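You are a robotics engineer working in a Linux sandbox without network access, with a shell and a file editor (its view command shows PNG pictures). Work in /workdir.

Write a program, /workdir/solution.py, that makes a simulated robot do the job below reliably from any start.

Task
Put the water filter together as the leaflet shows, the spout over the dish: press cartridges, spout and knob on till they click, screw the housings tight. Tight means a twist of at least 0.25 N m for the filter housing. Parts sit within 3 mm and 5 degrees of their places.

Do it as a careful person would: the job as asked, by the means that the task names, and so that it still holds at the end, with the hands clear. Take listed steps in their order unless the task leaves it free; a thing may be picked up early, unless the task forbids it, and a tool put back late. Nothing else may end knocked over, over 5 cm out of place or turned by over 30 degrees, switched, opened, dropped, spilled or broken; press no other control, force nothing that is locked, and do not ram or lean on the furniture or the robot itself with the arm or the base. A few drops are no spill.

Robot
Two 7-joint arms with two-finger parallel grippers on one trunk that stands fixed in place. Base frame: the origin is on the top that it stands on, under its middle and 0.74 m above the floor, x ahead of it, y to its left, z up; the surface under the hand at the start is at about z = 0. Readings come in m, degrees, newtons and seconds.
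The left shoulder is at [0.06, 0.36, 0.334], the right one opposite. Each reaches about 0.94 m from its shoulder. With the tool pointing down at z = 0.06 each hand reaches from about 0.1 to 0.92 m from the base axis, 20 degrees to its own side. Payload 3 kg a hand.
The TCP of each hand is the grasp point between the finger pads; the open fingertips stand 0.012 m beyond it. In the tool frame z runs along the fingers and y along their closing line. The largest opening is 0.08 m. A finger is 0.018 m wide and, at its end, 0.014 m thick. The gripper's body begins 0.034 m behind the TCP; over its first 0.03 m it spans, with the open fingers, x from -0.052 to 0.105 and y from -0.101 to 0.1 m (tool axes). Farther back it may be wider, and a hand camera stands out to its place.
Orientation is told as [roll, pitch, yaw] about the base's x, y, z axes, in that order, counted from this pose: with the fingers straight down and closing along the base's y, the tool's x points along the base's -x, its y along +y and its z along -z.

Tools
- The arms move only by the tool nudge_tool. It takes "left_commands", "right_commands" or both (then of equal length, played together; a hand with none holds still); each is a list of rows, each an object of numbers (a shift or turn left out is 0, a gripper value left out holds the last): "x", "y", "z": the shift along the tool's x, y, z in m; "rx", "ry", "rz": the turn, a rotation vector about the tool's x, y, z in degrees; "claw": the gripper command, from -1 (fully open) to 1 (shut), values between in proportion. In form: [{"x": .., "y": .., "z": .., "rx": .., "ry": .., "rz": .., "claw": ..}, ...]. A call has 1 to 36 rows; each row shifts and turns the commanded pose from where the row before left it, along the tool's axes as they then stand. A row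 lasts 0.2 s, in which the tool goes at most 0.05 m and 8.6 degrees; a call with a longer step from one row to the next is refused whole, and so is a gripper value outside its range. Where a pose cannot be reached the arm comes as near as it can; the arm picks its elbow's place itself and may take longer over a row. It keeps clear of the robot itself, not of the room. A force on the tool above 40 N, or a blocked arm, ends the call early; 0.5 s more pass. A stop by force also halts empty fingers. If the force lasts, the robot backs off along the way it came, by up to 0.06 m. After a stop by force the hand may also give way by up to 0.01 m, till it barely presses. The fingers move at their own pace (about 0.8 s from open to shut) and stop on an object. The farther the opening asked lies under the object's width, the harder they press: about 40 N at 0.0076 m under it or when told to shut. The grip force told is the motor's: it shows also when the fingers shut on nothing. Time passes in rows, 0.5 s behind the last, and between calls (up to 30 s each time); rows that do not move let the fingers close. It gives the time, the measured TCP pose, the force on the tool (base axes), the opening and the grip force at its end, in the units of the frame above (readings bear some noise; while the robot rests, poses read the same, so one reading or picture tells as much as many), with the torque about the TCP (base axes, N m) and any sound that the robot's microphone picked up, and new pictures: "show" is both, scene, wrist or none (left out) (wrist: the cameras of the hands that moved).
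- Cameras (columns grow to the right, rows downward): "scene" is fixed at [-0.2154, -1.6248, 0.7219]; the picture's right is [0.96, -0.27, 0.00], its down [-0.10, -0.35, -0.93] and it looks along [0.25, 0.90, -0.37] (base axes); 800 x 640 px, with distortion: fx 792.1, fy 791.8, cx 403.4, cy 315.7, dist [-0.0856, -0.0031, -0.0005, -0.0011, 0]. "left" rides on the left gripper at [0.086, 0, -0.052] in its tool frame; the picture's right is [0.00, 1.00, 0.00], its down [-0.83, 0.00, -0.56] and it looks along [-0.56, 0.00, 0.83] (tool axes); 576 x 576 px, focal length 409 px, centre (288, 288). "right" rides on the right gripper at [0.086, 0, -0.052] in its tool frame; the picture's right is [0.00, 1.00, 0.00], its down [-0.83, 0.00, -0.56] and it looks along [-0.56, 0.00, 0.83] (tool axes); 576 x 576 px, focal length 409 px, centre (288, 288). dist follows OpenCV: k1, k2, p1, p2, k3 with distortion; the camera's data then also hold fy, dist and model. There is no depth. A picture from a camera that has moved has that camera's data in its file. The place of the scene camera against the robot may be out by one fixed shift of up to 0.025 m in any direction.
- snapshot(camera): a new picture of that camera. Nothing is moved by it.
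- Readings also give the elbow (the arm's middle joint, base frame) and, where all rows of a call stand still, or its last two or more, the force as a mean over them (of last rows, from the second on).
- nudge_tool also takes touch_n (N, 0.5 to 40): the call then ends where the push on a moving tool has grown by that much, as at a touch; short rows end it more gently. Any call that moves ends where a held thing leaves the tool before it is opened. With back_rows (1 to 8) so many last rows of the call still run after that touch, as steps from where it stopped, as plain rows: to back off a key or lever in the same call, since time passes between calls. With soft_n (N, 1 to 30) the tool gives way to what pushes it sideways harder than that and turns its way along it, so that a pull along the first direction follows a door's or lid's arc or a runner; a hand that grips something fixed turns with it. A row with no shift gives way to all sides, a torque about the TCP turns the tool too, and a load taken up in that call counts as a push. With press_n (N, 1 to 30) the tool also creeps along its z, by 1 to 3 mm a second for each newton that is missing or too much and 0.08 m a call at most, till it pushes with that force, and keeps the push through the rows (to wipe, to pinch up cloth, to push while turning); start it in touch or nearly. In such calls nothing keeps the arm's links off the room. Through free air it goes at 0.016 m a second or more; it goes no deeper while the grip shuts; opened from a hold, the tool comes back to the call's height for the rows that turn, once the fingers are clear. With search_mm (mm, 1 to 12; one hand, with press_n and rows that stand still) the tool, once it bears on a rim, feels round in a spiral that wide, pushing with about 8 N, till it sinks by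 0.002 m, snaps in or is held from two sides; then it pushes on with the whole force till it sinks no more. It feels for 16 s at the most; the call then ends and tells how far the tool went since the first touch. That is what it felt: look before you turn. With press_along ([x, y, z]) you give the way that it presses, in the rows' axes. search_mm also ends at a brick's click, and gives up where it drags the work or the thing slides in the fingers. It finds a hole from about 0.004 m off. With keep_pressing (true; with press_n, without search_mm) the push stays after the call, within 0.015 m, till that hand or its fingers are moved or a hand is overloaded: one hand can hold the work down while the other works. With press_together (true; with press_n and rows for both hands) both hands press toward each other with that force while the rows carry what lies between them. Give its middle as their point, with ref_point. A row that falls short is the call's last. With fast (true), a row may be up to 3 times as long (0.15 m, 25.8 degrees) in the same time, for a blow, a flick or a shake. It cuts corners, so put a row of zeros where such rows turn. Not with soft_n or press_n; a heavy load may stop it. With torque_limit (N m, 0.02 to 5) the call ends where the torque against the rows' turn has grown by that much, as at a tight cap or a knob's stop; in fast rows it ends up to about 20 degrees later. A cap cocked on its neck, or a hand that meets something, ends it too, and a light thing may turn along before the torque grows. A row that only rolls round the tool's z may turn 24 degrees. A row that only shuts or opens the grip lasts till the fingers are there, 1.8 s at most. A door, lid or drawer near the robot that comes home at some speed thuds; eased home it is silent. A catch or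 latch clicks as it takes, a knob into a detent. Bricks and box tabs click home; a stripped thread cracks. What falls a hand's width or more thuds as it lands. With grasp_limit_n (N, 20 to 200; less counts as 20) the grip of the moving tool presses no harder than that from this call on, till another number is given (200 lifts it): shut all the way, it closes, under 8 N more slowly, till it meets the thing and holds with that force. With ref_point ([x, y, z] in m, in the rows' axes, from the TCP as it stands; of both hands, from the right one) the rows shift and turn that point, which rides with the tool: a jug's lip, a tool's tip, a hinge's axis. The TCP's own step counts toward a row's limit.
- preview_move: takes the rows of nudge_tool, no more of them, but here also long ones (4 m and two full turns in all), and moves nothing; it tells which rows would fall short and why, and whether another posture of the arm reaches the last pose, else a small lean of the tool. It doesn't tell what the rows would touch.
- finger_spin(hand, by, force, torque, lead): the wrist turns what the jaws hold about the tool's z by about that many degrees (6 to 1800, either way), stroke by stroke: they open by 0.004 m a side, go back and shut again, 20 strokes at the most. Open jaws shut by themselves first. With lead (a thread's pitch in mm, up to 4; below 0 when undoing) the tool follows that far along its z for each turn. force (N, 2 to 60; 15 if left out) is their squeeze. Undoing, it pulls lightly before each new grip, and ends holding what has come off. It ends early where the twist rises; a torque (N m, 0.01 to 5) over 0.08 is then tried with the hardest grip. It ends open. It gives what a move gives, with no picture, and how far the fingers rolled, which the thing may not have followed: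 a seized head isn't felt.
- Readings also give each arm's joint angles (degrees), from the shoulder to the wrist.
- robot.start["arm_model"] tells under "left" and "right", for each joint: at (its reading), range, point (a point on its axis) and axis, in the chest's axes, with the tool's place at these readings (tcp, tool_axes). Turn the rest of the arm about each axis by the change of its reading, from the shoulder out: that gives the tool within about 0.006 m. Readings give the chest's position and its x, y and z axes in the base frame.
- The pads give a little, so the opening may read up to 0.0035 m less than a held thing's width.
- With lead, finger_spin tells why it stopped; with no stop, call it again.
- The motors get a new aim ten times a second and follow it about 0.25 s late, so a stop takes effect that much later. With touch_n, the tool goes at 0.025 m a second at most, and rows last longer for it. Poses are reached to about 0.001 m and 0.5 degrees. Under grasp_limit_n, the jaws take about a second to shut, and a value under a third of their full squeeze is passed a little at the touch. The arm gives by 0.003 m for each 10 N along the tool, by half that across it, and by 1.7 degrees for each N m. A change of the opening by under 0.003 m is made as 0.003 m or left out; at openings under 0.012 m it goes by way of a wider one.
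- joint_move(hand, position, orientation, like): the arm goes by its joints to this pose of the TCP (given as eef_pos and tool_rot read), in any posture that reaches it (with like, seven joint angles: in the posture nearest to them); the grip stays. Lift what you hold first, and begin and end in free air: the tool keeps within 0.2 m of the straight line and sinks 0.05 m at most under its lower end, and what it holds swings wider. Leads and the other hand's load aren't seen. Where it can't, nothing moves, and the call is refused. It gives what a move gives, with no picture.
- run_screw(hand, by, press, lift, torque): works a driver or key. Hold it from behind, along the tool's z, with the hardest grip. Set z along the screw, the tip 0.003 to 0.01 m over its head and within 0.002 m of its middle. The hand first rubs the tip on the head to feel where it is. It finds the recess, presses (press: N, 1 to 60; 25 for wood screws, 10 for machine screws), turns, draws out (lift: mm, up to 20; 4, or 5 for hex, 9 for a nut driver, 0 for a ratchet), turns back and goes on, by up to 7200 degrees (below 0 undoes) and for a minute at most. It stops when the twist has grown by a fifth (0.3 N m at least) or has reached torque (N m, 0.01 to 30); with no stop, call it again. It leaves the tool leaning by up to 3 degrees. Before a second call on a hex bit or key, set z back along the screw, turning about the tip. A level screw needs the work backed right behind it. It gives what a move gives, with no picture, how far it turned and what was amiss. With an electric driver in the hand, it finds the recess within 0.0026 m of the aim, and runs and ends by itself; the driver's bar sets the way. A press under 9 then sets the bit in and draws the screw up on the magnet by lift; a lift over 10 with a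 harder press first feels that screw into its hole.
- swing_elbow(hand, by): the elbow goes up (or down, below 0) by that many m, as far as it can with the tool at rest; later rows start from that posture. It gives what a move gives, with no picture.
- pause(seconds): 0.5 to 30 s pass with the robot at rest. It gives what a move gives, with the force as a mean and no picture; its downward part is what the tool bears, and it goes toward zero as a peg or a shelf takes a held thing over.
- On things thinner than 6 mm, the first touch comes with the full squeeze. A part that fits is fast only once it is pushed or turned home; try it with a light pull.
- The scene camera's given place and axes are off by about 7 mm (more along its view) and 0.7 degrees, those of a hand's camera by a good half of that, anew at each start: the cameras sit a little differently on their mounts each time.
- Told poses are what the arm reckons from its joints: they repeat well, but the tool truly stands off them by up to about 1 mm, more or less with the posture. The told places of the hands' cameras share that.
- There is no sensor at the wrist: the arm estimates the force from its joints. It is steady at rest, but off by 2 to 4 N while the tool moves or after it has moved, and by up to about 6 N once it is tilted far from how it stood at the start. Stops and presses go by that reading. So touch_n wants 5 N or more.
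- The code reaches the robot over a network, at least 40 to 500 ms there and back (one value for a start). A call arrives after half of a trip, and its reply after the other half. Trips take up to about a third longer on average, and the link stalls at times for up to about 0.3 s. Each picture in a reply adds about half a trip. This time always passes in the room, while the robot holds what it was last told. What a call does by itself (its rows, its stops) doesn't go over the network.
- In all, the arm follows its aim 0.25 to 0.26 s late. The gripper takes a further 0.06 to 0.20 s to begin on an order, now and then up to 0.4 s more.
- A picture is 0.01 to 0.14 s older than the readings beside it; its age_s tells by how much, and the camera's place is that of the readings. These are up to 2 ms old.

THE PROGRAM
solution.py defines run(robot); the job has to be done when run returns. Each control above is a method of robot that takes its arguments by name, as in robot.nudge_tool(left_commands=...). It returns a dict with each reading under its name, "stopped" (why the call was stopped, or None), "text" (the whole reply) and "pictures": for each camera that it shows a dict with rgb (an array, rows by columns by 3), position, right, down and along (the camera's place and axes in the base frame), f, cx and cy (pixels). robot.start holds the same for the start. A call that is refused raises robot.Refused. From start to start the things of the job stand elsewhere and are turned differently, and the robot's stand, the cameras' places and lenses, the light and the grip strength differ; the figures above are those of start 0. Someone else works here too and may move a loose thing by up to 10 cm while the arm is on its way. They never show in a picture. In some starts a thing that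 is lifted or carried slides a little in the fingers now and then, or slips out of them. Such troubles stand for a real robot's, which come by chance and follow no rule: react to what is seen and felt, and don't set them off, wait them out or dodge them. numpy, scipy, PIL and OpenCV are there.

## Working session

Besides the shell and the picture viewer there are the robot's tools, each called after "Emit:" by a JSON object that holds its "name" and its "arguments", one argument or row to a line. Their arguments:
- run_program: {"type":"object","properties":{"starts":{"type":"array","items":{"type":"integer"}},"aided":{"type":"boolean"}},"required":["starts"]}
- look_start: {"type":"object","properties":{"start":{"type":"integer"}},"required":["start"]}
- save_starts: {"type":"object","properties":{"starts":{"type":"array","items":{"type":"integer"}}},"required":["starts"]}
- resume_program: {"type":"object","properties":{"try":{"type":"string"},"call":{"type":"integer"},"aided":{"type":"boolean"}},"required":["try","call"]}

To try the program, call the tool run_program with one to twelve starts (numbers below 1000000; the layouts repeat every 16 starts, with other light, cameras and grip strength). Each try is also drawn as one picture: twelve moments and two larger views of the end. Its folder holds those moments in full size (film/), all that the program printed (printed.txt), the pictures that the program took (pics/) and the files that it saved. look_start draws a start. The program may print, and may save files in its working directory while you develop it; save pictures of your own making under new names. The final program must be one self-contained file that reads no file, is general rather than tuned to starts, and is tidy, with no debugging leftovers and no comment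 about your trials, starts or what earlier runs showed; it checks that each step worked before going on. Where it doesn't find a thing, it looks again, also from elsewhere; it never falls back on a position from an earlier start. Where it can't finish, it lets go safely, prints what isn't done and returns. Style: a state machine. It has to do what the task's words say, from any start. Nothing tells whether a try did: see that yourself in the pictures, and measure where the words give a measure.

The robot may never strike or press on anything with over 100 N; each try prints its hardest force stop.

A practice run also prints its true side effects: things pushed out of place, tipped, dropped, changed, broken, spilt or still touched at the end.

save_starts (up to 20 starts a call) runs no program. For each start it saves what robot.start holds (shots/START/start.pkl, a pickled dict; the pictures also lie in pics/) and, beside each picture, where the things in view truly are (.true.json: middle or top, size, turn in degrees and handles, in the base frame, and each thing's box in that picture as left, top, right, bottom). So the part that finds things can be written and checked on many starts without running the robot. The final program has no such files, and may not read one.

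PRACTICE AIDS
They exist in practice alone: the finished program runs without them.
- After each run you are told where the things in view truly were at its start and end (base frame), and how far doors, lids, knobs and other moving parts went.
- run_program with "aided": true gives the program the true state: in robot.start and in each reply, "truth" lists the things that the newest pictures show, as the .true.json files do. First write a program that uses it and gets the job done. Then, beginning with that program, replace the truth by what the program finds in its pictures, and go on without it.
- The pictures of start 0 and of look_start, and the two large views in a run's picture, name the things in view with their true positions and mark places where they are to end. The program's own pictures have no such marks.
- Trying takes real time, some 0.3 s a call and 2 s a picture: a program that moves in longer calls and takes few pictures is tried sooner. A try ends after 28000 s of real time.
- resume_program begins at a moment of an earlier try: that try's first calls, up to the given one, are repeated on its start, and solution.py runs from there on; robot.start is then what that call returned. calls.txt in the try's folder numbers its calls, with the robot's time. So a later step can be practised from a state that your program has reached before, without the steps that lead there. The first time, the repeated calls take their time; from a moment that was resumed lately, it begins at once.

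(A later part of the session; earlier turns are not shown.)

```bash
cd /workdir && cat src/00_head.py src/40_vision.py src/50_finding.py
```

```text
"""Puts a three-stage water filter together with two arms."""
import itertools
import math
from dataclasses import dataclass, replace
from enum import Enum, auto
from functools import cached_property, partial

import cv2
import numpy as np
from scipy.ndimage import map_coordinates
from scipy.spatial import ConvexHull
from scipy.spatial.transform import Rotation
# ---------------------------------------------------------------------------
# Pictures, and fitting the outlines of known shapes to their edges.
# ---------------------------------------------------------------------------
GREY = (1 / 3, 1 / 3, 1 / 3)
RIPPLE = "ripple"


class Camera:
    """A hand's camera; error is its true pose as seen from its told one."""

    MOUNT = make_pose([0.086, 0, -0.052], np.array([[0, 1, 0], [-0.8264, 0, -0.563], [-0.563, 0, 0.8264]]).T)

    def __init__(self):
        self.error = np.eye(4)
        self.calibrated = False


class View:
    """One picture of a hand's camera."""

    def __init__(self, picture, camera, tool, width):
        axes = np.array([picture["right"], picture["down"], picture["along"]]).T
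        self.told = make_pose(picture["position"], Rotation.from_matrix(axes).as_matrix())
        self.camera, self.tool = camera, tool
        self.focal, self.centre = picture["f"], np.array([picture["cx"], picture["cy"]]) - 0.5
        self.rgb = np.asarray(picture["rgb"], np.uint8)
        self.size = np.array(self.rgb.shape[1::-1])
        self.fingers = [finger.placed(tool) for finger in fingers(width)]
        self.channels, self.masks = {}, {}

    @property
    def pose(self):
        return self.told @ self.camera.error

    def project(self, points):
        local = carry(invert(self.pose), points)
        return local[..., :2] / np.maximum(local[..., 2:], 1e-3) * self.focal + self.centre

    def shows(self, points, solids):
        """Which points lie in the picture with nothing in front of them."""
        pixels, eye = self.project(points), origin(self.pose)
        shown = ((pixels > 3) & (pixels < self.size - 4)).all(-1)
        low, high = np.vstack([points, eye]).min(0), np.vstack([points, eye]).max(0)
        for solid in solids:
            if (solid.low < high).all() and (solid.high > low).all():
                shown &= ~solid.hides(eye, points)
        return shown & (sample(self.finger_mask, pixels) < 0.5)

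    def paint(self, solids, margin=0):
        """A mask of the pixels that the solids cover."""
        mask = np.zeros(self.rgb.shape[:2], np.uint8)
        for solid in solids:
            if (carry(invert(self.pose), solid.corners)[:, 2] > 0.005).any():
                corners = np.clip(self.project(solid.corners), -3e4, 3e4)
                cv2.fillConvexPoly(mask, cv2.convexHull(np.round(corners).astype(np.int32)), 1)
        return cv2.dilate(mask, np.ones((2 * margin + 1,) * 2, np.uint8))

    @property
    def finger_mask(self):
        margin = 15 if self.camera.calibrated else 35
        if margin not in self.masks:
            self.masks[margin] = self.paint(self.fingers, margin)
        return self.masks[margin]

    @cached_property
    def balanced(self):
        """The picture with the colour cast taken out, judged by its nearly grey pixels."""
        rgb = self.rgb.astype(np.float32)
        pixels = rgb[::6, ::6].reshape(-1, 3) + 1
        grey = pixels[(pixels.min(1) > 0.72 * pixels.max(1)) & (pixels.max(1) < 245) & (pixels.min(1) > 25)]
        cast = np.median(grey / grey.mean(1, keepdims=True), 0) if len(grey) > 50 else np.ones(3)
        return cv2.GaussianBlur(rgb / cast.astype(np.float32), (0, 0), 0.7)

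    def channel(self, mix):
        if mix not in self.channels:
            self.channels[mix] = self.ripple() if mix is RIPPLE else self.balanced @ np.float32(mix)
        return self.channels[mix]

    def ripple(self):
        """From 0 on plain ground to 100 where the brightness changes within a few millimetres."""
        grey, scale = np.log(self.channel(GREY) + 15), self.focal / max(origin(self.pose)[2], 0.2)
        change = np.abs(grey - cv2.GaussianBlur(grey, (0, 0), 0.0018 * scale))
        return 100 * ramp(cv2.GaussianBlur(change, (0, 0), 0.0012 * scale), 0.015, 0.06)


def ramp(value, low, high):
    return np.clip((value - low) / (high - low), 0, 1)


def sample(image, pixels):
    return map_coordinates(image, [pixels[..., 1], pixels[..., 0]], order=1, mode="nearest", output=np.float32)


def trace(corners, spacing, closed=True):
    """Points and directions along a polygon."""
    corners = np.asarray(corners, float)
    corners = np.vstack([corners, corners[:1]]) if closed else corners
    sides = np.diff(corners, axis=0)
    ends = np.concatenate([[0], np.cumsum(length(sides))])
    count = max(4, round(ends[-1] / spacing))
    marks = (np.arange(count) + 0.5) * ends[-1] / count
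    index = np.searchsorted(ends, marks) - 1
    return corners[index] + unit(sides)[index] * (marks - ends[index])[:, None], unit(sides)[index]


def joined(traces):
    return tuple(np.vstack(column) for column in zip(*traces))


@dataclass
class Edges:
    """Where the edges of a picture lie against the expected outline."""
    points: np.ndarray
    pulls: np.ndarray
    offsets: np.ndarray
    found: np.ndarray

    def rows(self, frame):
        """How the offsets depend on a small motion of the points, given in the frame's axes."""
        pulls = self.pulls @ frame[:3, :3]
        return np.hstack([pulls, np.cross(carry(invert(frame), self.points), pulls)])

    def weights(self, reach):
        return self.found / (1 + (self.offsets / max(0.6, reach / 4)) ** 2)

    def borne(self, tolerance=0.0):
        """How far an edge bears out each point."""
        return self.found * (np.abs(self.offsets) < max(1.2, tolerance))


def visible_outline(view, shape, pose, solids):
    """The shape's edge points in view, their pixels, their outward normals in the picture, and which are creases."""
    eye = carry(invert(pose), origin(view.pose)[None])[0]
    outline = shape.outline(eye)
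    points, directions = joined([outline] + shape.creases(eye))
    points, directions = carry(pose, points), directions @ pose[:3, :3].T
    shown = np.flatnonzero(view.shows(points, solids))
    points, directions = points[shown], directions[shown]
    pixels = view.project(points)
    normals = unit(view.project(points + 1e-4 * directions) - pixels)[:, ::-1] * [1, -1]
    return points, pixels, normals, shown >= len(outline[0])


def best_slip(view, shape, pose, reach):
    """The shift of the picture that lays the most edges on the shape's outline."""
    _, pixels, normals, _ = visible_outline(view, shape, pose, [])
    smooth = cv2.GaussianBlur(view.channel(GREY), (0, 0), 1.0)
    slopes = np.pad(np.stack(np.gradient(smooth)[::-1], -1), [(reach, reach), (reach, reach), (0, 0)])
    votes = np.zeros((2 * reach + 1,) * 2)
    for (column, row), normal in zip(np.round(pixels).astype(int), normals):
        votes += np.minimum(np.abs(slopes[row:row + len(votes), column:column + len(votes)] @ normal), 12)
    return np.array(np.unravel_index(votes.argmax(), votes.shape))[::-1] - reach


def falls(image, across, along):
    """How the image falls over 2 pixels, along each row of spots across an edge."""
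    profiles = sum(sample(image, across + side * along[:, None]) for side in (-1.5, 0, 1.5)) / 3
    return profiles[:, :-4] - profiles[:, 4:]


def outermost(fall, strongest, contrast):
    """The last clear peak in each row: on a mirroring thing, the stronger ones may be reflections."""
    peaks = (fall > 1.5 * contrast) & (fall > 0.15 * fall.max(1, keepdims=True))
    peaks[:, 1:] &= fall[:, 1:] >= fall[:, :-1]
    return np.where(peaks.any(1), fall.shape[1] - 1 - peaks[:, ::-1].argmax(1), strongest)


def find_edges(view, shape, pose, solids, reach, slip=(0, 0)):
    """Searches across the shape's outline, up to reach pixels to either side."""
    points, pixels, normals, creased = visible_outline(view, shape, pose, solids)
    steps = np.arange(-reach - 1.5, reach + 1.6, 0.5)
    along = normals[:, ::-1] * [1, -1]
    across = pixels[:, None] + slip + normals[:, None] * steps[:, None]
    fall, steps = falls(view.channel(shape.mix), across, along), steps[2:-2]
    fall = fall if shape.signed else np.abs(fall)
    if creased.any():
        grey_fall = falls(view.channel(GREY), across[creased], along[creased])
        fall[creased] = np.maximum(np.abs(fall[creased]), np.abs(grey_fall))
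    best = (fall * (1 - 0.4 * (steps / steps[-1]) ** 2)).argmax(1)
    if shape.shiny:
        best = outermost(fall, best, shape.contrast)
    peak = fall[np.arange(len(best)), best]
    shares = np.maximum(fall - 0.7 * peak[:, None], 0) * (np.abs(steps - steps[best, None]) < 1.6)
    offsets = (shares * steps).sum(1) / (shares.sum(1) + 1e-9) + normals @ slip
    found = np.clip(peak / shape.contrast - 0.5, 0, 1) * (best > 0) * (best < len(steps) - 1)
    pulls = np.stack([((view.project(points + 1e-5 * axis) - pixels) * normals).sum(1) / 1e-5
                      for axis in np.eye(3)], -1)
    return Edges(points, pulls, offsets, found)


def fit(shape, pose, views, solids, freedom, frame=None, search=0.006):
    """Moves the shape onto its edges in the views.

    Freedom tells how far it may shift (m) and turn (rad) along the axes of the frame.
    Returns the pose and the share of the outline in view that is borne out by edges.
    """
    frame = shift(*carry(pose, shape.middle[None])[0]) if frame is None else frame
    motion, stiffness = np.zeros(6), np.diag(1 / np.square(freedom))
    for share in (1, 0.7, 0.5, 0.3, 0.2, 0.1, 0.1):
        now = frame @ small_motion(motion) @ invert(frame) @ pose
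        matrix, pull, borne, total = stiffness.copy(), -stiffness @ motion, 0, 0
        for view in views:
            scale = view.focal / length(origin(now) - origin(view.pose))
            reach = max(2.0, max(share * search, 1.5 * shape.tolerance) * scale)
            edges = find_edges(view, shape, now, solids, reach)
            rows, weights = edges.rows(frame), edges.weights(reach) / 4
            matrix += rows.T @ (rows * weights[:, None])
            pull += rows.T @ (edges.offsets * weights)
            borne += edges.borne(shape.tolerance * scale).sum()
            total += len(edges.points)
        motion += np.linalg.solve(matrix, pull)
    return frame @ small_motion(motion) @ invert(frame) @ pose, borne / max(total, 20)
# ---------------------------------------------------------------------------
# Finding things.
# ---------------------------------------------------------------------------
BARE_TABLE, BARE_DECK, KNOWN = range(3)


def brightness(view, hidden):
    """How much brighter each pixel is than the table round it, as a logarithm."""
    grey = view.channel(GREY)
    table = np.where(hidden, np.median(grey[~hidden]) if not hidden.all() else 128, grey)
    small = cv2.resize(np.clip(table, 0, 255).astype(np.uint8), None, fx=0.125, fy=0.125, interpolation=cv2.INTER_AREA)
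    window = 2 * int(np.clip(0.012 * view.focal / origin(view.pose)[2], 8, 30)) + 1
    around = cv2.medianBlur(np.pad(small, window, "reflect"), window)[window:-window, window:-window]
    return np.log((grey + 8) / (cv2.resize(around.astype(np.float32), grey.shape[::-1]) + 8))


def cue_map(view, cue, ground):
    """How much each pixel looks like a thing of the given look, from 0 to 1."""
    red, green, blue = np.moveaxis(view.balanced / (view.channel(GREY)[..., None] + 10), -1, 0)
    tint = np.maximum(np.maximum(red, green), blue) - np.minimum(np.minimum(red, green), blue)
    if cue == "red":
        return ramp(red - np.maximum(green, blue), 0.3, 0.6)
    if cue == "green":
        return ramp(green - np.maximum(red, blue), 0.12, 0.3)
    if cue == "blue":
        return ramp(blue - red, 0.25, 0.45) * ramp(blue - green, 0.05, 0.15)
    if cue == "wood":
        return ramp(green - blue, 0.12, 0.25) * ramp(red - green, 0.6, 0.45) * ramp(red - green, 0, 0.1)
    plain = ramp(tint, 0.4, 0.25)
    if cue == "white":
        bright = ramp(brightness(view, ground != BARE_TABLE), 0.15, 0.35)
        return np.where(ground == BARE_DECK, ramp(red - blue, 0.02, 0.05), bright) * plain
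    if cue == "black":
        return ramp(brightness(view, ground != BARE_TABLE), -0.2, -0.5) * plain
    return view.channel(RIPPLE) / 100 * plain


def ground_map(view, solids, base):
    """What each pixel would show with nothing there but the known solids."""
    ground = np.where(view.paint(solids, 3), KNOWN, BARE_TABLE).astype(np.uint8)
    if base is not None:
        marks = [mark.placed(base) for mark in DECK_MARKS] + [solid for solid in solids if solid.high[2] > DECK + 0.001]
        ground[view.paint([DECK_TOP.placed(base)]) > view.paint(marks, 3)] = BARE_DECK
    ground[view.finger_mask > 0] = KNOWN
    return ground


class Search:
    """Looks for a shape in the pixels that the known solids leave bare."""

    def __init__(self, shape, views, solids, base=None, cell=0.003):
        self.shape, self.views, self.cell = shape, views, cell
        self.grounds = [ground_map(view, solids, base) for view in views]
        self.cues = [cue_map(view, shape.cue, ground).astype(np.float32) for view, ground in zip(views, self.grounds)]
        self.border, self.layers = int(0.36 / cell), {}

    def layer(self, region, height):
        """A map of the level plane at that height: how well the views agree that the shape's look is there."""
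        if (region, height) not in self.layers:
            left, right, near, far = region
            size = math.ceil((far - near) / self.cell), math.ceil((right - left) / self.cell)
            plane = np.array([[0, self.cell, left], [self.cell, 0, near], [0, 0, height], [0, 0, 1]])
            total = 0
            for view, cue, ground in zip(self.views, self.cues, self.grounds):
                lens = np.array([[view.focal, 0, view.centre[0]], [0, view.focal, view.centre[1]], [0, 0, 1]])
                warp = lens @ invert(view.pose)[:3] @ plane
                bare = ground <= (BARE_DECK if height > DECK else BARE_TABLE)
                pair = cv2.warpPerspective(np.dstack([cue * bare, bare]), warp, size,
                                           flags=cv2.INTER_LINEAR | cv2.WARP_INVERSE_MAP)
                rows, columns = np.indices(pair.shape[:2])
                depth = warp[2, 0] * columns + warp[2, 1] * rows + warp[2, 2]
                total = total + pair * (depth > 0.03)[..., None]
            self.layers[region, height] = np.pad(total[..., 0] / (total[..., 1] + 0.1), self.border)
        return self.layers[region, height]

    def peaks(self, region, bed, lie, headings, count):
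        inside, outside = self.shape.probes(lie)
        weights = np.repeat(np.float32([1 / len(inside), -1 / len(outside)]), [len(inside), len(outside)])
        points = carry(bed, np.vstack([inside, outside]))
        layers = [self.layer(region, round(z / 0.008) * 0.008) for z in points[:, 2]]
        best = np.full(np.array(layers[0].shape) - 2 * self.border, -1, np.float32)
        best_heading = np.zeros_like(best)
        for heading in headings:
            score = np.zeros_like(best)
            cells = np.round(carry(turn(2, heading), points)[:, :2] / self.cell).astype(int) + self.border
            for layer, (i, j), weight in zip(layers, cells, weights):
                score += weight * layer[i:i + best.shape[0], j:j + best.shape[1]]
            best_heading[score > best] = heading
            best = np.maximum(best, score)
        for _ in range(count):
            i, j = np.unravel_index(best.argmax(), best.shape)
            place = shift(region[0] + i * self.cell, region[2] + j * self.cell)
            yield float(best[i, j]), place @ turn(2, best_heading[i, j]) @ bed @ lie
            cv2.circle(best, (int(j), int(i)), int(0.025 / self.cell), -1, -1)

    def guesses(self, region, beds, count):
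        """The likeliest poses in the region (x from, to, y from, to), so many for each way to lie on each bed."""
        found = [peak for bed in beds for lie in self.shape.lies for peak in self.peaks(region, bed, *lie, count)]
        return [pose for score, pose in sorted(found, key=lambda peak: -peak[0]) if score > 0.25]

    def likeness(self, pose, solids):
        """From 0 to 2: how far the outline runs along edges and parts the shape's look from bare ground."""
        score = total = 0
        for view, cue, ground in zip(self.views, self.cues, self.grounds):
            _, pixels, normals, creased = visible_outline(view, self.shape, pose, solids)
            scale = view.focal / length(origin(pose) - origin(view.pose))
            edges = find_edges(view, self.shape, pose, solids, max(2.0, 1.5 * self.shape.tolerance * scale))
            parted = sample(cue, pixels - 0.0024 * scale * normals) - sample(cue, pixels + 0.006 * scale * normals)
            bare = ~creased & (sample(ground, pixels) <= BARE_DECK)
            score += (edges.borne(self.shape.tolerance * scale) + parted)[bare].sum()
            total += bare.sum()
        return score / (total + len(self.shape.outline(np.array([0.2, 0.2, 0.3]))[0]) / 2)


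def calibrate(views, base, solids):
    """Fits the base's pose and the cameras' errors to the base's edges. Returns the pose and the share borne out."""
    cameras = list({view.camera: None for view in views})
    rough = not all(camera.calibrated for camera in cameras)
    freedom = np.array([0.1, 0.1, 1e-5, 1e-5, 1e-5, 0.3] + ([0.005] * 3 + [0.01] * 3) * len(cameras))
    motion, start = np.zeros(len(freedom)), base
    for k, camera in enumerate(cameras, 1):
        motion[6 * k:6 * k + 6] = [*origin(camera.error), *turn_between(np.eye(4), camera.error)]
    for reach in (40, 40, 12, 5, 3, 2, 2) if rough else (10, 6, 4, 3, 2, 2):
        matrix = np.diag(1 / freedom ** 2)
        pull, borne, total = -matrix @ motion, 0, 0
        blockers = solids + [solid.placed(base) for solid in BASE.solids]
        for view in views:
            slip = best_slip(view, BASE, base, reach) if reach > 10 else np.zeros(2)
            edges = find_edges(view, BASE, base, blockers, 4 if reach > 10 else reach, slip)
            if len(edges.points) < (110 if reach > 10 else 40):
                continue
            k = cameras.index(view.camera) + 1
            rows = np.zeros((len(edges.points), len(motion)))
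            rows[:, :6], rows[:, 6 * k:6 * k + 6] = edges.rows(base), -edges.rows(view.pose)
            weights = edges.weights(reach) / (4 if reach <= 10 else 100)
            matrix += rows.T @ (rows * weights[:, None])
            pull += rows.T @ (edges.offsets * weights)
            borne, total = borne + edges.borne().sum(), total + len(edges.points)
        motion += np.linalg.solve(matrix, pull)
        base = start @ small_motion(motion[:6])
        for k, camera in enumerate(cameras, 1):
            camera.error = small_motion(motion[6 * k:6 * k + 6])
    for camera in cameras:
        camera.calibrated = True
    return base, borne / max(total, 100)
```

```bash
cd /workdir && cat src/55_world.py
```

```text
# ---------------------------------------------------------------------------
# What is known of the table.
# ---------------------------------------------------------------------------
# How far a fit may shift (m) and turn (rad) a thing.
NEARLY_FIXED = (0.001, 0.001, 0.001, 0.001, 0.001, 0.003)
ON_ITS_SUPPORT = (0.01, 0.01, 1e-5, 1e-4, 1e-4, 0.3)
ANY_WAY = (0.01, 0.01, 0.008, 0.2, 0.2, 0.3)
IN_HAND = (0.004, 0.002, 0.004, 0.02, 0.1, 0.02)
ON_A_SEAT = (0.003, 0.003, 0.006, 0.03, 0.03, 0.1)
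# The planes that a part may lie on where it is on the base, or leans against it.
BEDS = [shift(z=height) @ turn(axis, slope) for height in (0.015, DECK, 0.045)
        for axis, slope in [(0, 0), *itertools.product((0, 1), (-30, -15, 15, 30))]]
# The likeness from which a part counts as found, and from which the search ends.
LIKELY, SURE = 0.55, 1.45


@dataclass(eq=False)
class Seat:
    """A part's place on the base.

    The part is lowered from hover above the height where it is let go, and has
    passed every rim that it could stick on once it is less than entered above it.
    """
    step: int
    shape: Shape
    place: tuple
    hover: float
    entered: float
    let_go: float = 0.0


def seats(cartridges):
    """The seats in the leaflet's order, given the cartridge for each neck."""
    return ([Seat(1, RING, (*neck, DECK), 0.03, 0.002, 0.0195) for neck in NECKS]
            + [Seat(2, shape, (*neck, DECK), 0.04, 0.0145) for shape, neck in zip(cartridges, NECKS)]
            + [Seat(3, HOUSING, (*neck, 0.038), 0.095, 0.0115) for neck in NECKS]
            + [Seat(4, DISH, (*RECESS, 0.022), 0.045, 0.004), Seat(5, SPOUT, (*SPOUT_POST, DECK), 0.04, 0.012),
               Seat(6, KNOB, (*KNOB_POST, DECK), 0.035, 0.008)])


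def upright(pose):
    return pose[2, 2] > 0.8


def respun(pose):
    """A round part's pose, turned about its axis so that its -x points up as far as it can."""
    return pose if abs(pose[2, 2]) > 0.95 else pose @ spin(2, math.atan2(-pose[2, 1], -pose[2, 0]))


def nearest_lie(shape, pose):
    """The way of lying on the bare table that is most like the pose."""
    lies = [lie for lie, _ in shape.lies]
    if shape is not SPOUT:
        pose, lies = respun(pose), lies + [shape.flipped]
    return max(lies, key=lambda lie: lie[2, :3] @ pose[2, :3])


def laid_flat(shape, pose):
    """The nearest pose in which a part rests on the bare table."""
    pose, lie = pose if shape is SPOUT else respun(pose), nearest_lie(shape, pose)
    change = pose @ invert(lie)
    flat = spin(2, math.atan2(change[1, 0] - change[0, 1], change[0, 0] + change[1, 1])) @ lie
    return moved(flat, (carry(pose, shape.middle[None]) - carry(flat, shape.middle[None]))[0] * [1, 1, 0])


def other_hooks(pose):
    """The poses that a spout with its stem in the same place may have as well."""
    flat = not differ(pose, laid_flat(SPOUT, pose), 0.002, 2) and not upright(pose)
    return list(pose @ turn(2, np.array([180]) if flat else np.arange(15, 360, 15)))


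class Thing:
    """Its pose is None while it isn't known where it is; seat is set once it is fitted."""

    def __init__(self, shape):
        self.shape, self.seat, self.set_aside = shape, None, 0
        self.put(None)

    def put(self, pose):
        self.pose = pose
        self.solids = [] if pose is None else [solid.placed(pose) for solid in self.shape.solids]

    @property
    def middle(self):
        return carry(self.pose, self.shape.middle[None])[0]


def colours_at(view, points):
    return np.stack([sample(view.balanced[..., i], view.project(points)) for i in range(3)], -1)


def surface(view, shape, pose, solids, heights):
    """The colours on the flank of a round part at these heights, or None where they aren't in view."""
    eye = carry(invert(pose), origin(view.pose)[None])[0]
    z, angle = grid(heights, math.atan2(eye[1], eye[0]) + np.radians(np.arange(-45, 46, 1.5)))
    points = carry(pose, np.stack([shape.radius * np.cos(angle), shape.radius * np.sin(angle), z], -1))
    if np.hypot(*eye[:2]) < 0.55 * length(eye - shape.middle) or not view.shows(points, solids).all():
        return None
    return np.log(colours_at(view, points) + 10).reshape(len(heights), -1, 3).mean(0)


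def band_evidence(view, shape, pose, solids):
    """Above zero where the wide band, which marks the open end, is at the foot."""
    zone = np.arange(0.011, 0.015 if shape is HOUSING else 0.0175, 0.001)
    strips = [surface(view, shape, pose, solids, heights)
              for heights in (zone, zone + 0.012, shape.height - zone, shape.height - zone - 0.012)]
    if any(strip is None for strip in strips):
        return 0.0
    if shape is HOUSING:
        foot, head = ((a - b).mean(0) @ shape.mix for a, b in (strips[:2], strips[2:]))
        return float(np.clip((foot - head) / 0.1, -1, 1))
    ribs = [strip.mean(1) - cv2.GaussianBlur(strip.mean(1), (1, 0), 0, sigmaY=4).ravel() for strip in strips]
    foot, head = (((a - b) ** 2).mean() for a, b in (ribs[:2], ribs[2:]))
    return float((foot - head) / (foot + head + 2e-5))


def face_evidence(view, shape, pose, solids):
    """Above zero where the end in view is as it should be: slots in a dish's head, a hole in the others' foot."""
    eye = carry(invert(pose), origin(view.pose)[None])[0]
    head = eye[2] > 0
    x, y, z = grid(np.linspace(-0.8, 0.8, 17), np.linspace(-0.8, 0.8, 17), [shape.height * head])
    x, y, z = (column[np.hypot(x, y) < 0.81] for column in (x, y, z))
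    points, out = carry(pose, np.stack([x * shape.radius, y * shape.radius, z], -1)), np.hypot(x, y)
    if unit(eye - z[0] * UP)[2] * (1 if head else -1) < 0.5 or not view.shows(points, solids).all():
        return 0.0
    colours = np.log(colours_at(view, points) + 10)
    if shape is HOUSING:
        smooth = np.stack([x ** 0, x, y, x * x, x * y, y * y], -1)
        uneven = np.abs(colours - smooth @ np.linalg.lstsq(smooth, colours, rcond=None)[0])
        marked = (np.median(uneven.mean(1)) - 0.025) / 0.015
    elif shape is DISH:
        marked = colours[out < 0.66].mean(1).std() / 0.06 - 1
    else:
        marked = (colours[(out > 0.5) & (out < 0.7)].mean() - colours[out < 0.21].mean()) / 0.1 - 1
    return float(np.clip(marked, -1, 1)) * (1 if head == (shape is DISH) else -1)


def match_grille(view, pose, pixel=0.0005):
    """How well the slots of a dish near this pose show in the picture, and their shift and turn in its frame."""
    if unit(carry(invert(pose), origin(view.pose)[None])[0] - DISH.height * UP)[2] < 0.35:
        return 0.0, None, None
    steps = pixel * np.arange(-76, 77)
    y, x, z = grid(steps, steps, [DISH.height])
    pixels = view.project(carry(pose, np.stack([x, y, z], -1)))
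    face = np.log(sample(view.channel(GREY), pixels) + 10).reshape(len(steps), -1)
    face = cv2.GaussianBlur(face, (0, 0), 5) - face
    found = []
    for heading in range(0, 180, 4):
        pattern = np.zeros((83, 83), np.float32)
        cv2.fillPoly(pattern, [np.round(16 * (carry(turn(2, heading), slot)[:, :2] / pixel + 41)).astype(np.int32)
                               for slot in GRILLE.slots], 1, shift=4)
        pattern = cv2.GaussianBlur(pattern, (0, 0), 1) - cv2.GaussianBlur(pattern, (0, 0), 5)
        _, score, _, (column, row) = cv2.minMaxLoc(cv2.matchTemplate(face, pattern, cv2.TM_CCOEFF_NORMED))
        found.append((score, shift(steps[column + 41], steps[row + 41]), turn(2, heading)))
    return max(found, key=lambda entry: entry[0])


def slot_evidence(views, pose):
    """From 0 to 1: how plainly the slots of a dish show at this pose."""
    score, offset, _ = max((match_grille(view, pose) for view in views if view.shows(origin(pose)[None], []).all()),
                           key=lambda match: match[0], default=(0, None, None))
    return ramp(score, 0.4, 0.6) if score > 0.4 and length(origin(offset)) < 0.004 else 0


def locate(shape, pose, views, solids, freedom, frame=None, search=0.006):
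    """Like fit, but a dish is also fitted by its slots where they show."""
    found = [fit(shape, pose, views, solids, freedom, frame, search)]
    for view in views[:3] if shape is DISH else ():
        score, offset, heading = match_grille(view, pose)
        if score > 0.5:
            slotted, support = fit(GRILLE, pose @ offset @ heading, views, solids, freedom, frame, 0.0015)
            found.append((slotted @ invert(heading), support))
            break
    return max(found, key=lambda entry: entry[1] - 0.15 * (entry is found[0]))


class World:
    def __init__(self):
        self.base, self.leaflet, self.rest = Thing(BASE), Thing(LEAFLET), Thing(REST)
        self.parts = [Thing(shape) for shape in [RING] * 3 + [HOUSING] * 3 + [KNOB] + CARTRIDGES + [DISH, SPOUT]]
        self.things = [self.base, self.leaflet, self.rest] + self.parts
        self.seats = seats(CARTRIDGES)

    def solids(self, *without):
        return TRUNK + [solid for thing in self.things if thing not in without for solid in thing.solids]

    def bounds(self):
        """The table, the wall behind it, and the work places to either side, whose things aren't looked at."""
        if self.base.pose is None:
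            return [TABLE]
        x, y, _ = self.base.middle
        back = max([x + 0.37] + [solid.high[0] + 0.005 for part in self.loose() for solid in part.solids])
        return [TABLE, box((back, 2), (-2, 2), (0, 2)),
                box((-0.1, 1), (y + 0.68, 2), (0, 0.3)), box((-0.1, 1), (-2, y - 0.68), (0, 0.3))]

    def loose(self):
        return [part for part in self.parts if part.seat is None and part.pose is not None]

    def open_seats(self):
        return [seat for seat in self.seats if all(part.seat is not seat for part in self.parts)]

    def seats_for(self, part):
        """The open seats that take the part, the nearest first."""
        return sorted((seat for seat in self.open_seats() if seat.shape is part.shape),
                      key=lambda seat: length(origin(self.seat_pose(seat)) - part.middle))

    def seat_pose(self, seat):
        return self.base.pose @ shift(*seat.place)

    def stuck_on(self, part):
        """The open seat that the part rests on without being fitted, or None. A ring must be round its neck."""
        if part.shape is RING and carry(part.pose, circle(0, 0, 0, RING.radius))[:, 2].max() > NECK_TOP - 0.0015:
            return None
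        seat = self.seats_for(part)[0]
        off_centre = length((origin(self.seat_pose(seat)) - origin(part.pose))[:2])
        return seat if upright(part.pose) and off_centre < 0.006 else None

    def due(self):
        """The loose parts of the first step that isn't finished."""
        step = self.open_seats()[0].step
        return [part for part in self.loose() if self.seats_for(part)[0].step == step]

    def ghosts(self, part):
        """The solids of all parts that may be fitted before this one, at their seats."""
        last = self.seats_for(part)[0].step if part else self.seats[-1].step
        return [solid.placed(self.seat_pose(seat)) for seat in self.open_seats()
                if seat.step <= last and not (part and self.seats_for(part) == [seat]) for solid in seat.shape.solids]

    def fit(self, thing, pose, views, freedom=ON_ITS_SUPPORT, search=0.006):
        """Fits the thing to the nearest views that show it. Returns the pose and the share borne out."""
        others = self.solids(thing)
        corners = carry(pose, np.vstack([solid.corners for solid in thing.shape.solids]))
        worth = [view.shows(corners, []).mean() / length(origin(view.pose) - corners.mean(0)) for view in views]
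        best = [views[i] for i in np.argsort(worth)[::-1][:6] if worth[i] > 0]
        return locate(thing.shape, pose, best, others, freedom, search=search)

    def overlap(self, part, pose):
        """How deep the part would stand in other things."""
        return -clearance(self.solids(part) + [TABLE], carry_balls(pose, part.shape.balls)).min()

    def credit(self, thing, pose, support):
        """A fit's support, less for a part that would stand in other things."""
        return support - 20 * max(self.overlap(thing, pose) - 0.004, 0) if thing in self.parts else support

    def rested(self, part, pose):
        """The pose, leaning from this one, in which the part lies lowest on what is under it."""
        middle = carry(pose, part.shape.middle[None])[0]
        roll, pitch, height = grid(np.arange(-42, 43, 6), np.arange(-42, 43, 6), np.arange(0.004, 0.07, 0.002))
        poses = moved(turn(0, roll) @ turn(1, pitch) @ moved(pose, -middle), middle * [1, 1, 0] + height[:, None] * UP)
        depths = -clearance(self.solids(part) + [TABLE], carry_balls(poses, part.shape.balls), 0.0).min(-1)
        return poses[np.argmin(height + 5 * depths + 5e-5 * np.hypot(roll, pitch))]

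    def refit(self, thing, pose, views):
        """Fits the thing on its support or on the bare table; where it fits poorly, also from places round about."""
        found = [self.fit(thing, pose, views)]
        if thing in self.parts:
            flat = laid_flat(thing.shape, pose)
            if np.abs(flat - pose)[2, 2:].sum() > 0.001 and self.overlap(thing, flat) < 0.004:
                found.append(self.fit(thing, flat, views))
        starts = list(moved(pose, circle(0, 0, 0, 0.006, 6))) if found[0][1] < 0.6 else []
        if found[0][1] < 0.85 and abs(pose[2, 2]) < 0.3 and thing.shape in CARTRIDGES + [HOUSING, DISH]:
            starts += [pose @ shift(z=along) for along in (-0.018, -0.009, 0.009, 0.018)]
            if thing.shape not in CARTRIDGES:
                starts += [pose @ shift(z=along) @ thing.shape.flipped for along in (-0.008, 0, 0.008)]
        found += [self.fit(thing, start, views, search=0.004) for start in starts]
        best = max(found, key=lambda entry: self.credit(thing, *entry) + 0.05 * (entry is found[0]))
        if thing.shape is DISH and abs(pose[2, 2]) < 0.3:
            swung = moved(turn(2, np.arange(-20, 21, 10)) @ moved(best[0], -origin(best[0])), origin(best[0]))
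            return max((self.fit(thing, start, views) for start in swung), key=lambda entry: entry[1])
        return self.rehook(thing, best, views, ON_ITS_SUPPORT) if thing.shape is SPOUT else best

    def rehook(self, spout, found, views, freedom):
        """Turns a fitted spout about its stem where more edges speak for its hook there, and fewer against it."""
        def evidence(pose, support):
            shown = sum(len(visible_outline(view, SPOUT, pose, self.solids(spout))[0]) for view in views)
            return (support - 0.25) * shown

        deepest = max(self.overlap(spout, found[0]), 0) + 0.004
        others = [self.fit(spout, start, views, freedom, 0.004) for start in other_hooks(found[0])
                  if self.overlap(spout, start) < deepest]
        best = max(others, key=lambda entry: evidence(*entry), default=found)
        return best if best[1] > found[1] + 0.03 and evidence(*best) > 1.1 * evidence(*found) else found

    def settle(self, thing, pose, views):
        """Fits the thing flat on its support; where it can't lie so, or hardly looks so, also raised and leaning."""
        flat, support = self.refit(thing, pose, views)
        room = thing not in self.parts or self.overlap(thing, flat) < 0.004
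        if room and (support > (0.8 if thing.shape is RING else 0.5) or thing not in self.parts):
            return flat, support
        starts = [moved(flat, rise * UP) for rise in (0, 0.006)]
        if thing.shape is RING:
            starts += [moved(turn(2, heading) @ RING.leaning(25), origin(pose)) for heading in range(0, 360, 45)]
            starts.append(moved(pose, (NECK_TOP - DECK) * UP))
        found = [self.fit(thing, start, views, ANY_WAY) for start in starts]
        for start in [pose, flat, *moved(pose, circle(0, 0, 0, 0.008, 6))]:
            found.append(self.fit(thing, self.rested(thing, start), views, ANY_WAY))
        free, _ = max(found, key=lambda entry: entry[1])
        found += [self.fit(thing, start, views, ANY_WAY) for start in (free, self.rested(thing, free))]
        free, better = max(found, key=lambda entry: self.credit(thing, *entry))
        sunk = max(0, -clearance([TABLE], carry_balls(free, thing.shape.balls)).min())
        return (moved(free, sunk * UP), better) if not room or better > support + 0.15 else (flat, support)

    def sits(self, part, views):
        """Whether the pictures show a fitted part on its seat."""
        found = self.fit(part, part.pose, views, ON_A_SEAT)
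        pose, support = self.rehook(part, found, views, ON_A_SEAT) if part.shape is SPOUT else found
        return support > 0.3 and not differ(pose, part.pose, 0.003, 4.5)

    def orient(self, part, views):
        """Turns the model of a round part end for end where the pictures show it so. Returns the evidence."""
        if part.shape in (RING, SPOUT):
            return 1.0
        tests = [band_evidence] * (part.shape.height > 0.05) + [face_evidence]
        others = self.solids(part)
        votes = [(test(view, part.shape, part.pose, others), length(origin(view.pose) - part.middle))
                 for view in views for test in tests]
        evidence = sum(vote * (0.4 / distance) ** 2 for vote, distance in votes)
        if evidence < -0.2:
            part.put(self.fit(part, part.pose @ part.shape.flipped, views)[0])
        return evidence

    def find_base(self, views):
        """Finds the base, and with it how the cameras sit."""
        for guess in Search(BASE, views, TRUNK, cell=0.005).guesses((0.15, 0.7, -0.45, 0.45), [UPRIGHT], 1):
            pose, support = calibrate(views, guess, TRUNK)
            self.base.put(pose if support > 0.3 else None)

    def read_labels(self, views):
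        """Gives each neck the cartridge that has its label's colour."""
        colours = []
        for x, y in LABELS:
            spots = grid(x + np.array([-0.004, 0.004]), y + np.linspace(-0.018, 0.018, 5), [DECK])
            points = carry(self.base.pose, np.stack(spots, -1))
            colours.append(np.median(np.vstack(
                [colours_at(view, points[view.shows(points, self.solids(self.base))]) for view in views]), 0))
        order = max(itertools.permutations(CARTRIDGES), key=lambda shapes: sum(
            colour @ shape.mix for colour, shape in zip(colours, shapes)))
        self.seats = seats(order)

    def update(self, views):
        """Corrects the place of each loose part that should show in two of the views; gives it up where it doesn't."""
        for part in self.loose():
            points, others = carry(part.pose, part.shape.balls[:, :3]), self.solids(part)
            shown = np.array([view.shows(points, others).mean() for view in views])
            if (shown > 0.9).sum() > 1 and self.fit(part, part.pose, views)[1] < 0.14:
                part.put(None)
            elif (shown > 0.6).sum() > 1 and part.shape is not SPOUT:
                pose, support = self.refit(part, part.pose, views)
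                if support > 0.6 and length(carry(pose, part.shape.middle[None])[0] - part.middle) > 0.003:
                    part.put(pose)
                    self.orient(part, views)

    def search(self, views):
        """Looks for the things whose place isn't known."""
        for thing in (self.leaflet, self.rest):
            if thing.pose is None:
                self.look_for_fixture(thing, views)
        for part in self.parts:
            if part.pose is None and part.shape is not RING:
                self.look_on_seats(part, views)
            if part.pose is None:
                self.look_for(part, views)

    def search_anew(self, views):
        """Looks for all that isn't fitted. What isn't found keeps its place until that is seen from nearby."""
        things = [thing for thing in self.things[1:] if thing.seat is None]
        former = [(thing.shape, thing.pose) for thing in things if thing.pose is not None]
        for thing in things:
            thing.put(None)
        self.search(views)
        for thing, (shape, pose) in itertools.product(things, former):
            if thing.pose is None and thing.shape is shape:
                thing.put(None if thing in self.parts and self.overlap(thing, pose) > 0.006 else pose)

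    def round_base(self, near, far, side):
        x, y, _ = origin(self.base.pose)
        return x - near, x + far, y - side, y + side

    def look_for_fixture(self, thing, views):
        guesses = Search(thing.shape, views, self.solids()).guesses(self.round_base(0.45, 0.36, 0.5), [UPRIGHT], 1)
        pose, support = self.refit(thing, guesses[0], views) if guesses else (None, 0)
        thing.put(pose if support > 0.35 else None)

    def look_on_seats(self, part, views):
        """Finds a part that has fallen onto a seat. A dish that lies flat in its recess is fitted by that."""
        free = [seat for seat in self.open_seats() if seat.shape is part.shape]
        leans = [UPRIGHT] + other_hooks(UPRIGHT) * (part.shape is SPOUT)
        if part.shape in CARTRIDGES:
            leans += [turn(2, heading) @ turn(1, lean) for lean, step in ((5, 60), (13, 30))
                      for heading in range(0, 360, step)]
        starts = [self.seat_pose(seat) @ shift(z=0.7 * seat.entered) @ lean for seat in free for lean in leans]
        found = [self.fit(part, start, views, ON_A_SEAT) for start in starts
                 if any(view.shows(carry(start, part.shape.balls[:, :3]), []).all() for view in views)]
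        pose, support = max(found, key=lambda entry: entry[1], default=(None, 0))
        if support > (0.55 if part.shape in (SPOUT, HOUSING) else 0.68):
            part.put(pose)
            if self.orient(part, views) > 0 and part.shape is DISH:
                part.seat = None if differ(pose, self.seat_pose(free[0]), 0.003, 4) else free[0]

    def look_for(self, part, views):
        """Looks on the table, then also on the base and on other things, till the part is found for sure."""
        shape, solids, table = part.shape, self.solids(), self.round_base(0.45, 0.36, 0.65)
        unlike = [other for other in self.loose() if shape.cue in COLOURS and other.shape.cue != shape.cue]
        hiding = [solid for solid in self.solids(self.rest, *unlike) if shape is not SPOUT or solid.high[2] > 0.012]
        search = Search(shape, views, hiding, self.base.pose)

        def guesses(region, beds, count):
            return [pose for pose in search.guesses(region, beds, count) if self.overlap(part, pose) < 0.014]

        def merit(pose):
            leans, depth = differ(pose, laid_flat(shape, pose), 0.001, 1), max(self.overlap(part, pose) - 0.005, 0)
            slots = slot_evidence(views, pose) if shape is DISH else 0
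            return search.likeness(pose, solids) + 0.7 * slots - 40 * depth - 0.05 * leans

        def candidates():
            for pose in guesses(table, [UPRIGHT], 4)[:5]:
                yield self.settle(part, pose, views)
            region = self.round_base(0.15, 0.15, 0.28)
            starts = guesses(region, BEDS, 1)[:8] + guesses(region, [shift(z=NECK_TOP)], 1)
            starts += guesses(table, [shift(z=0.01), shift(z=DISH.height)], 1)[:3]
            free = [self.fit(part, pose, views, ANY_WAY, 0.009)[0] for pose in starts]
            for pose in sorted(free, key=merit)[-1:]:
                yield self.fit(part, pose, views, ANY_WAY)
                yield self.settle(part, pose, views)

        found, best = None, LIKELY
        for pose, support in candidates():
            worth = merit(pose) if support > 0.28 else 0
            if worth > best:
                found, best = pose, worth
            if best > SURE:
                break
        part.put(found)
        if found is not None:
            self.orient(part, views)
```

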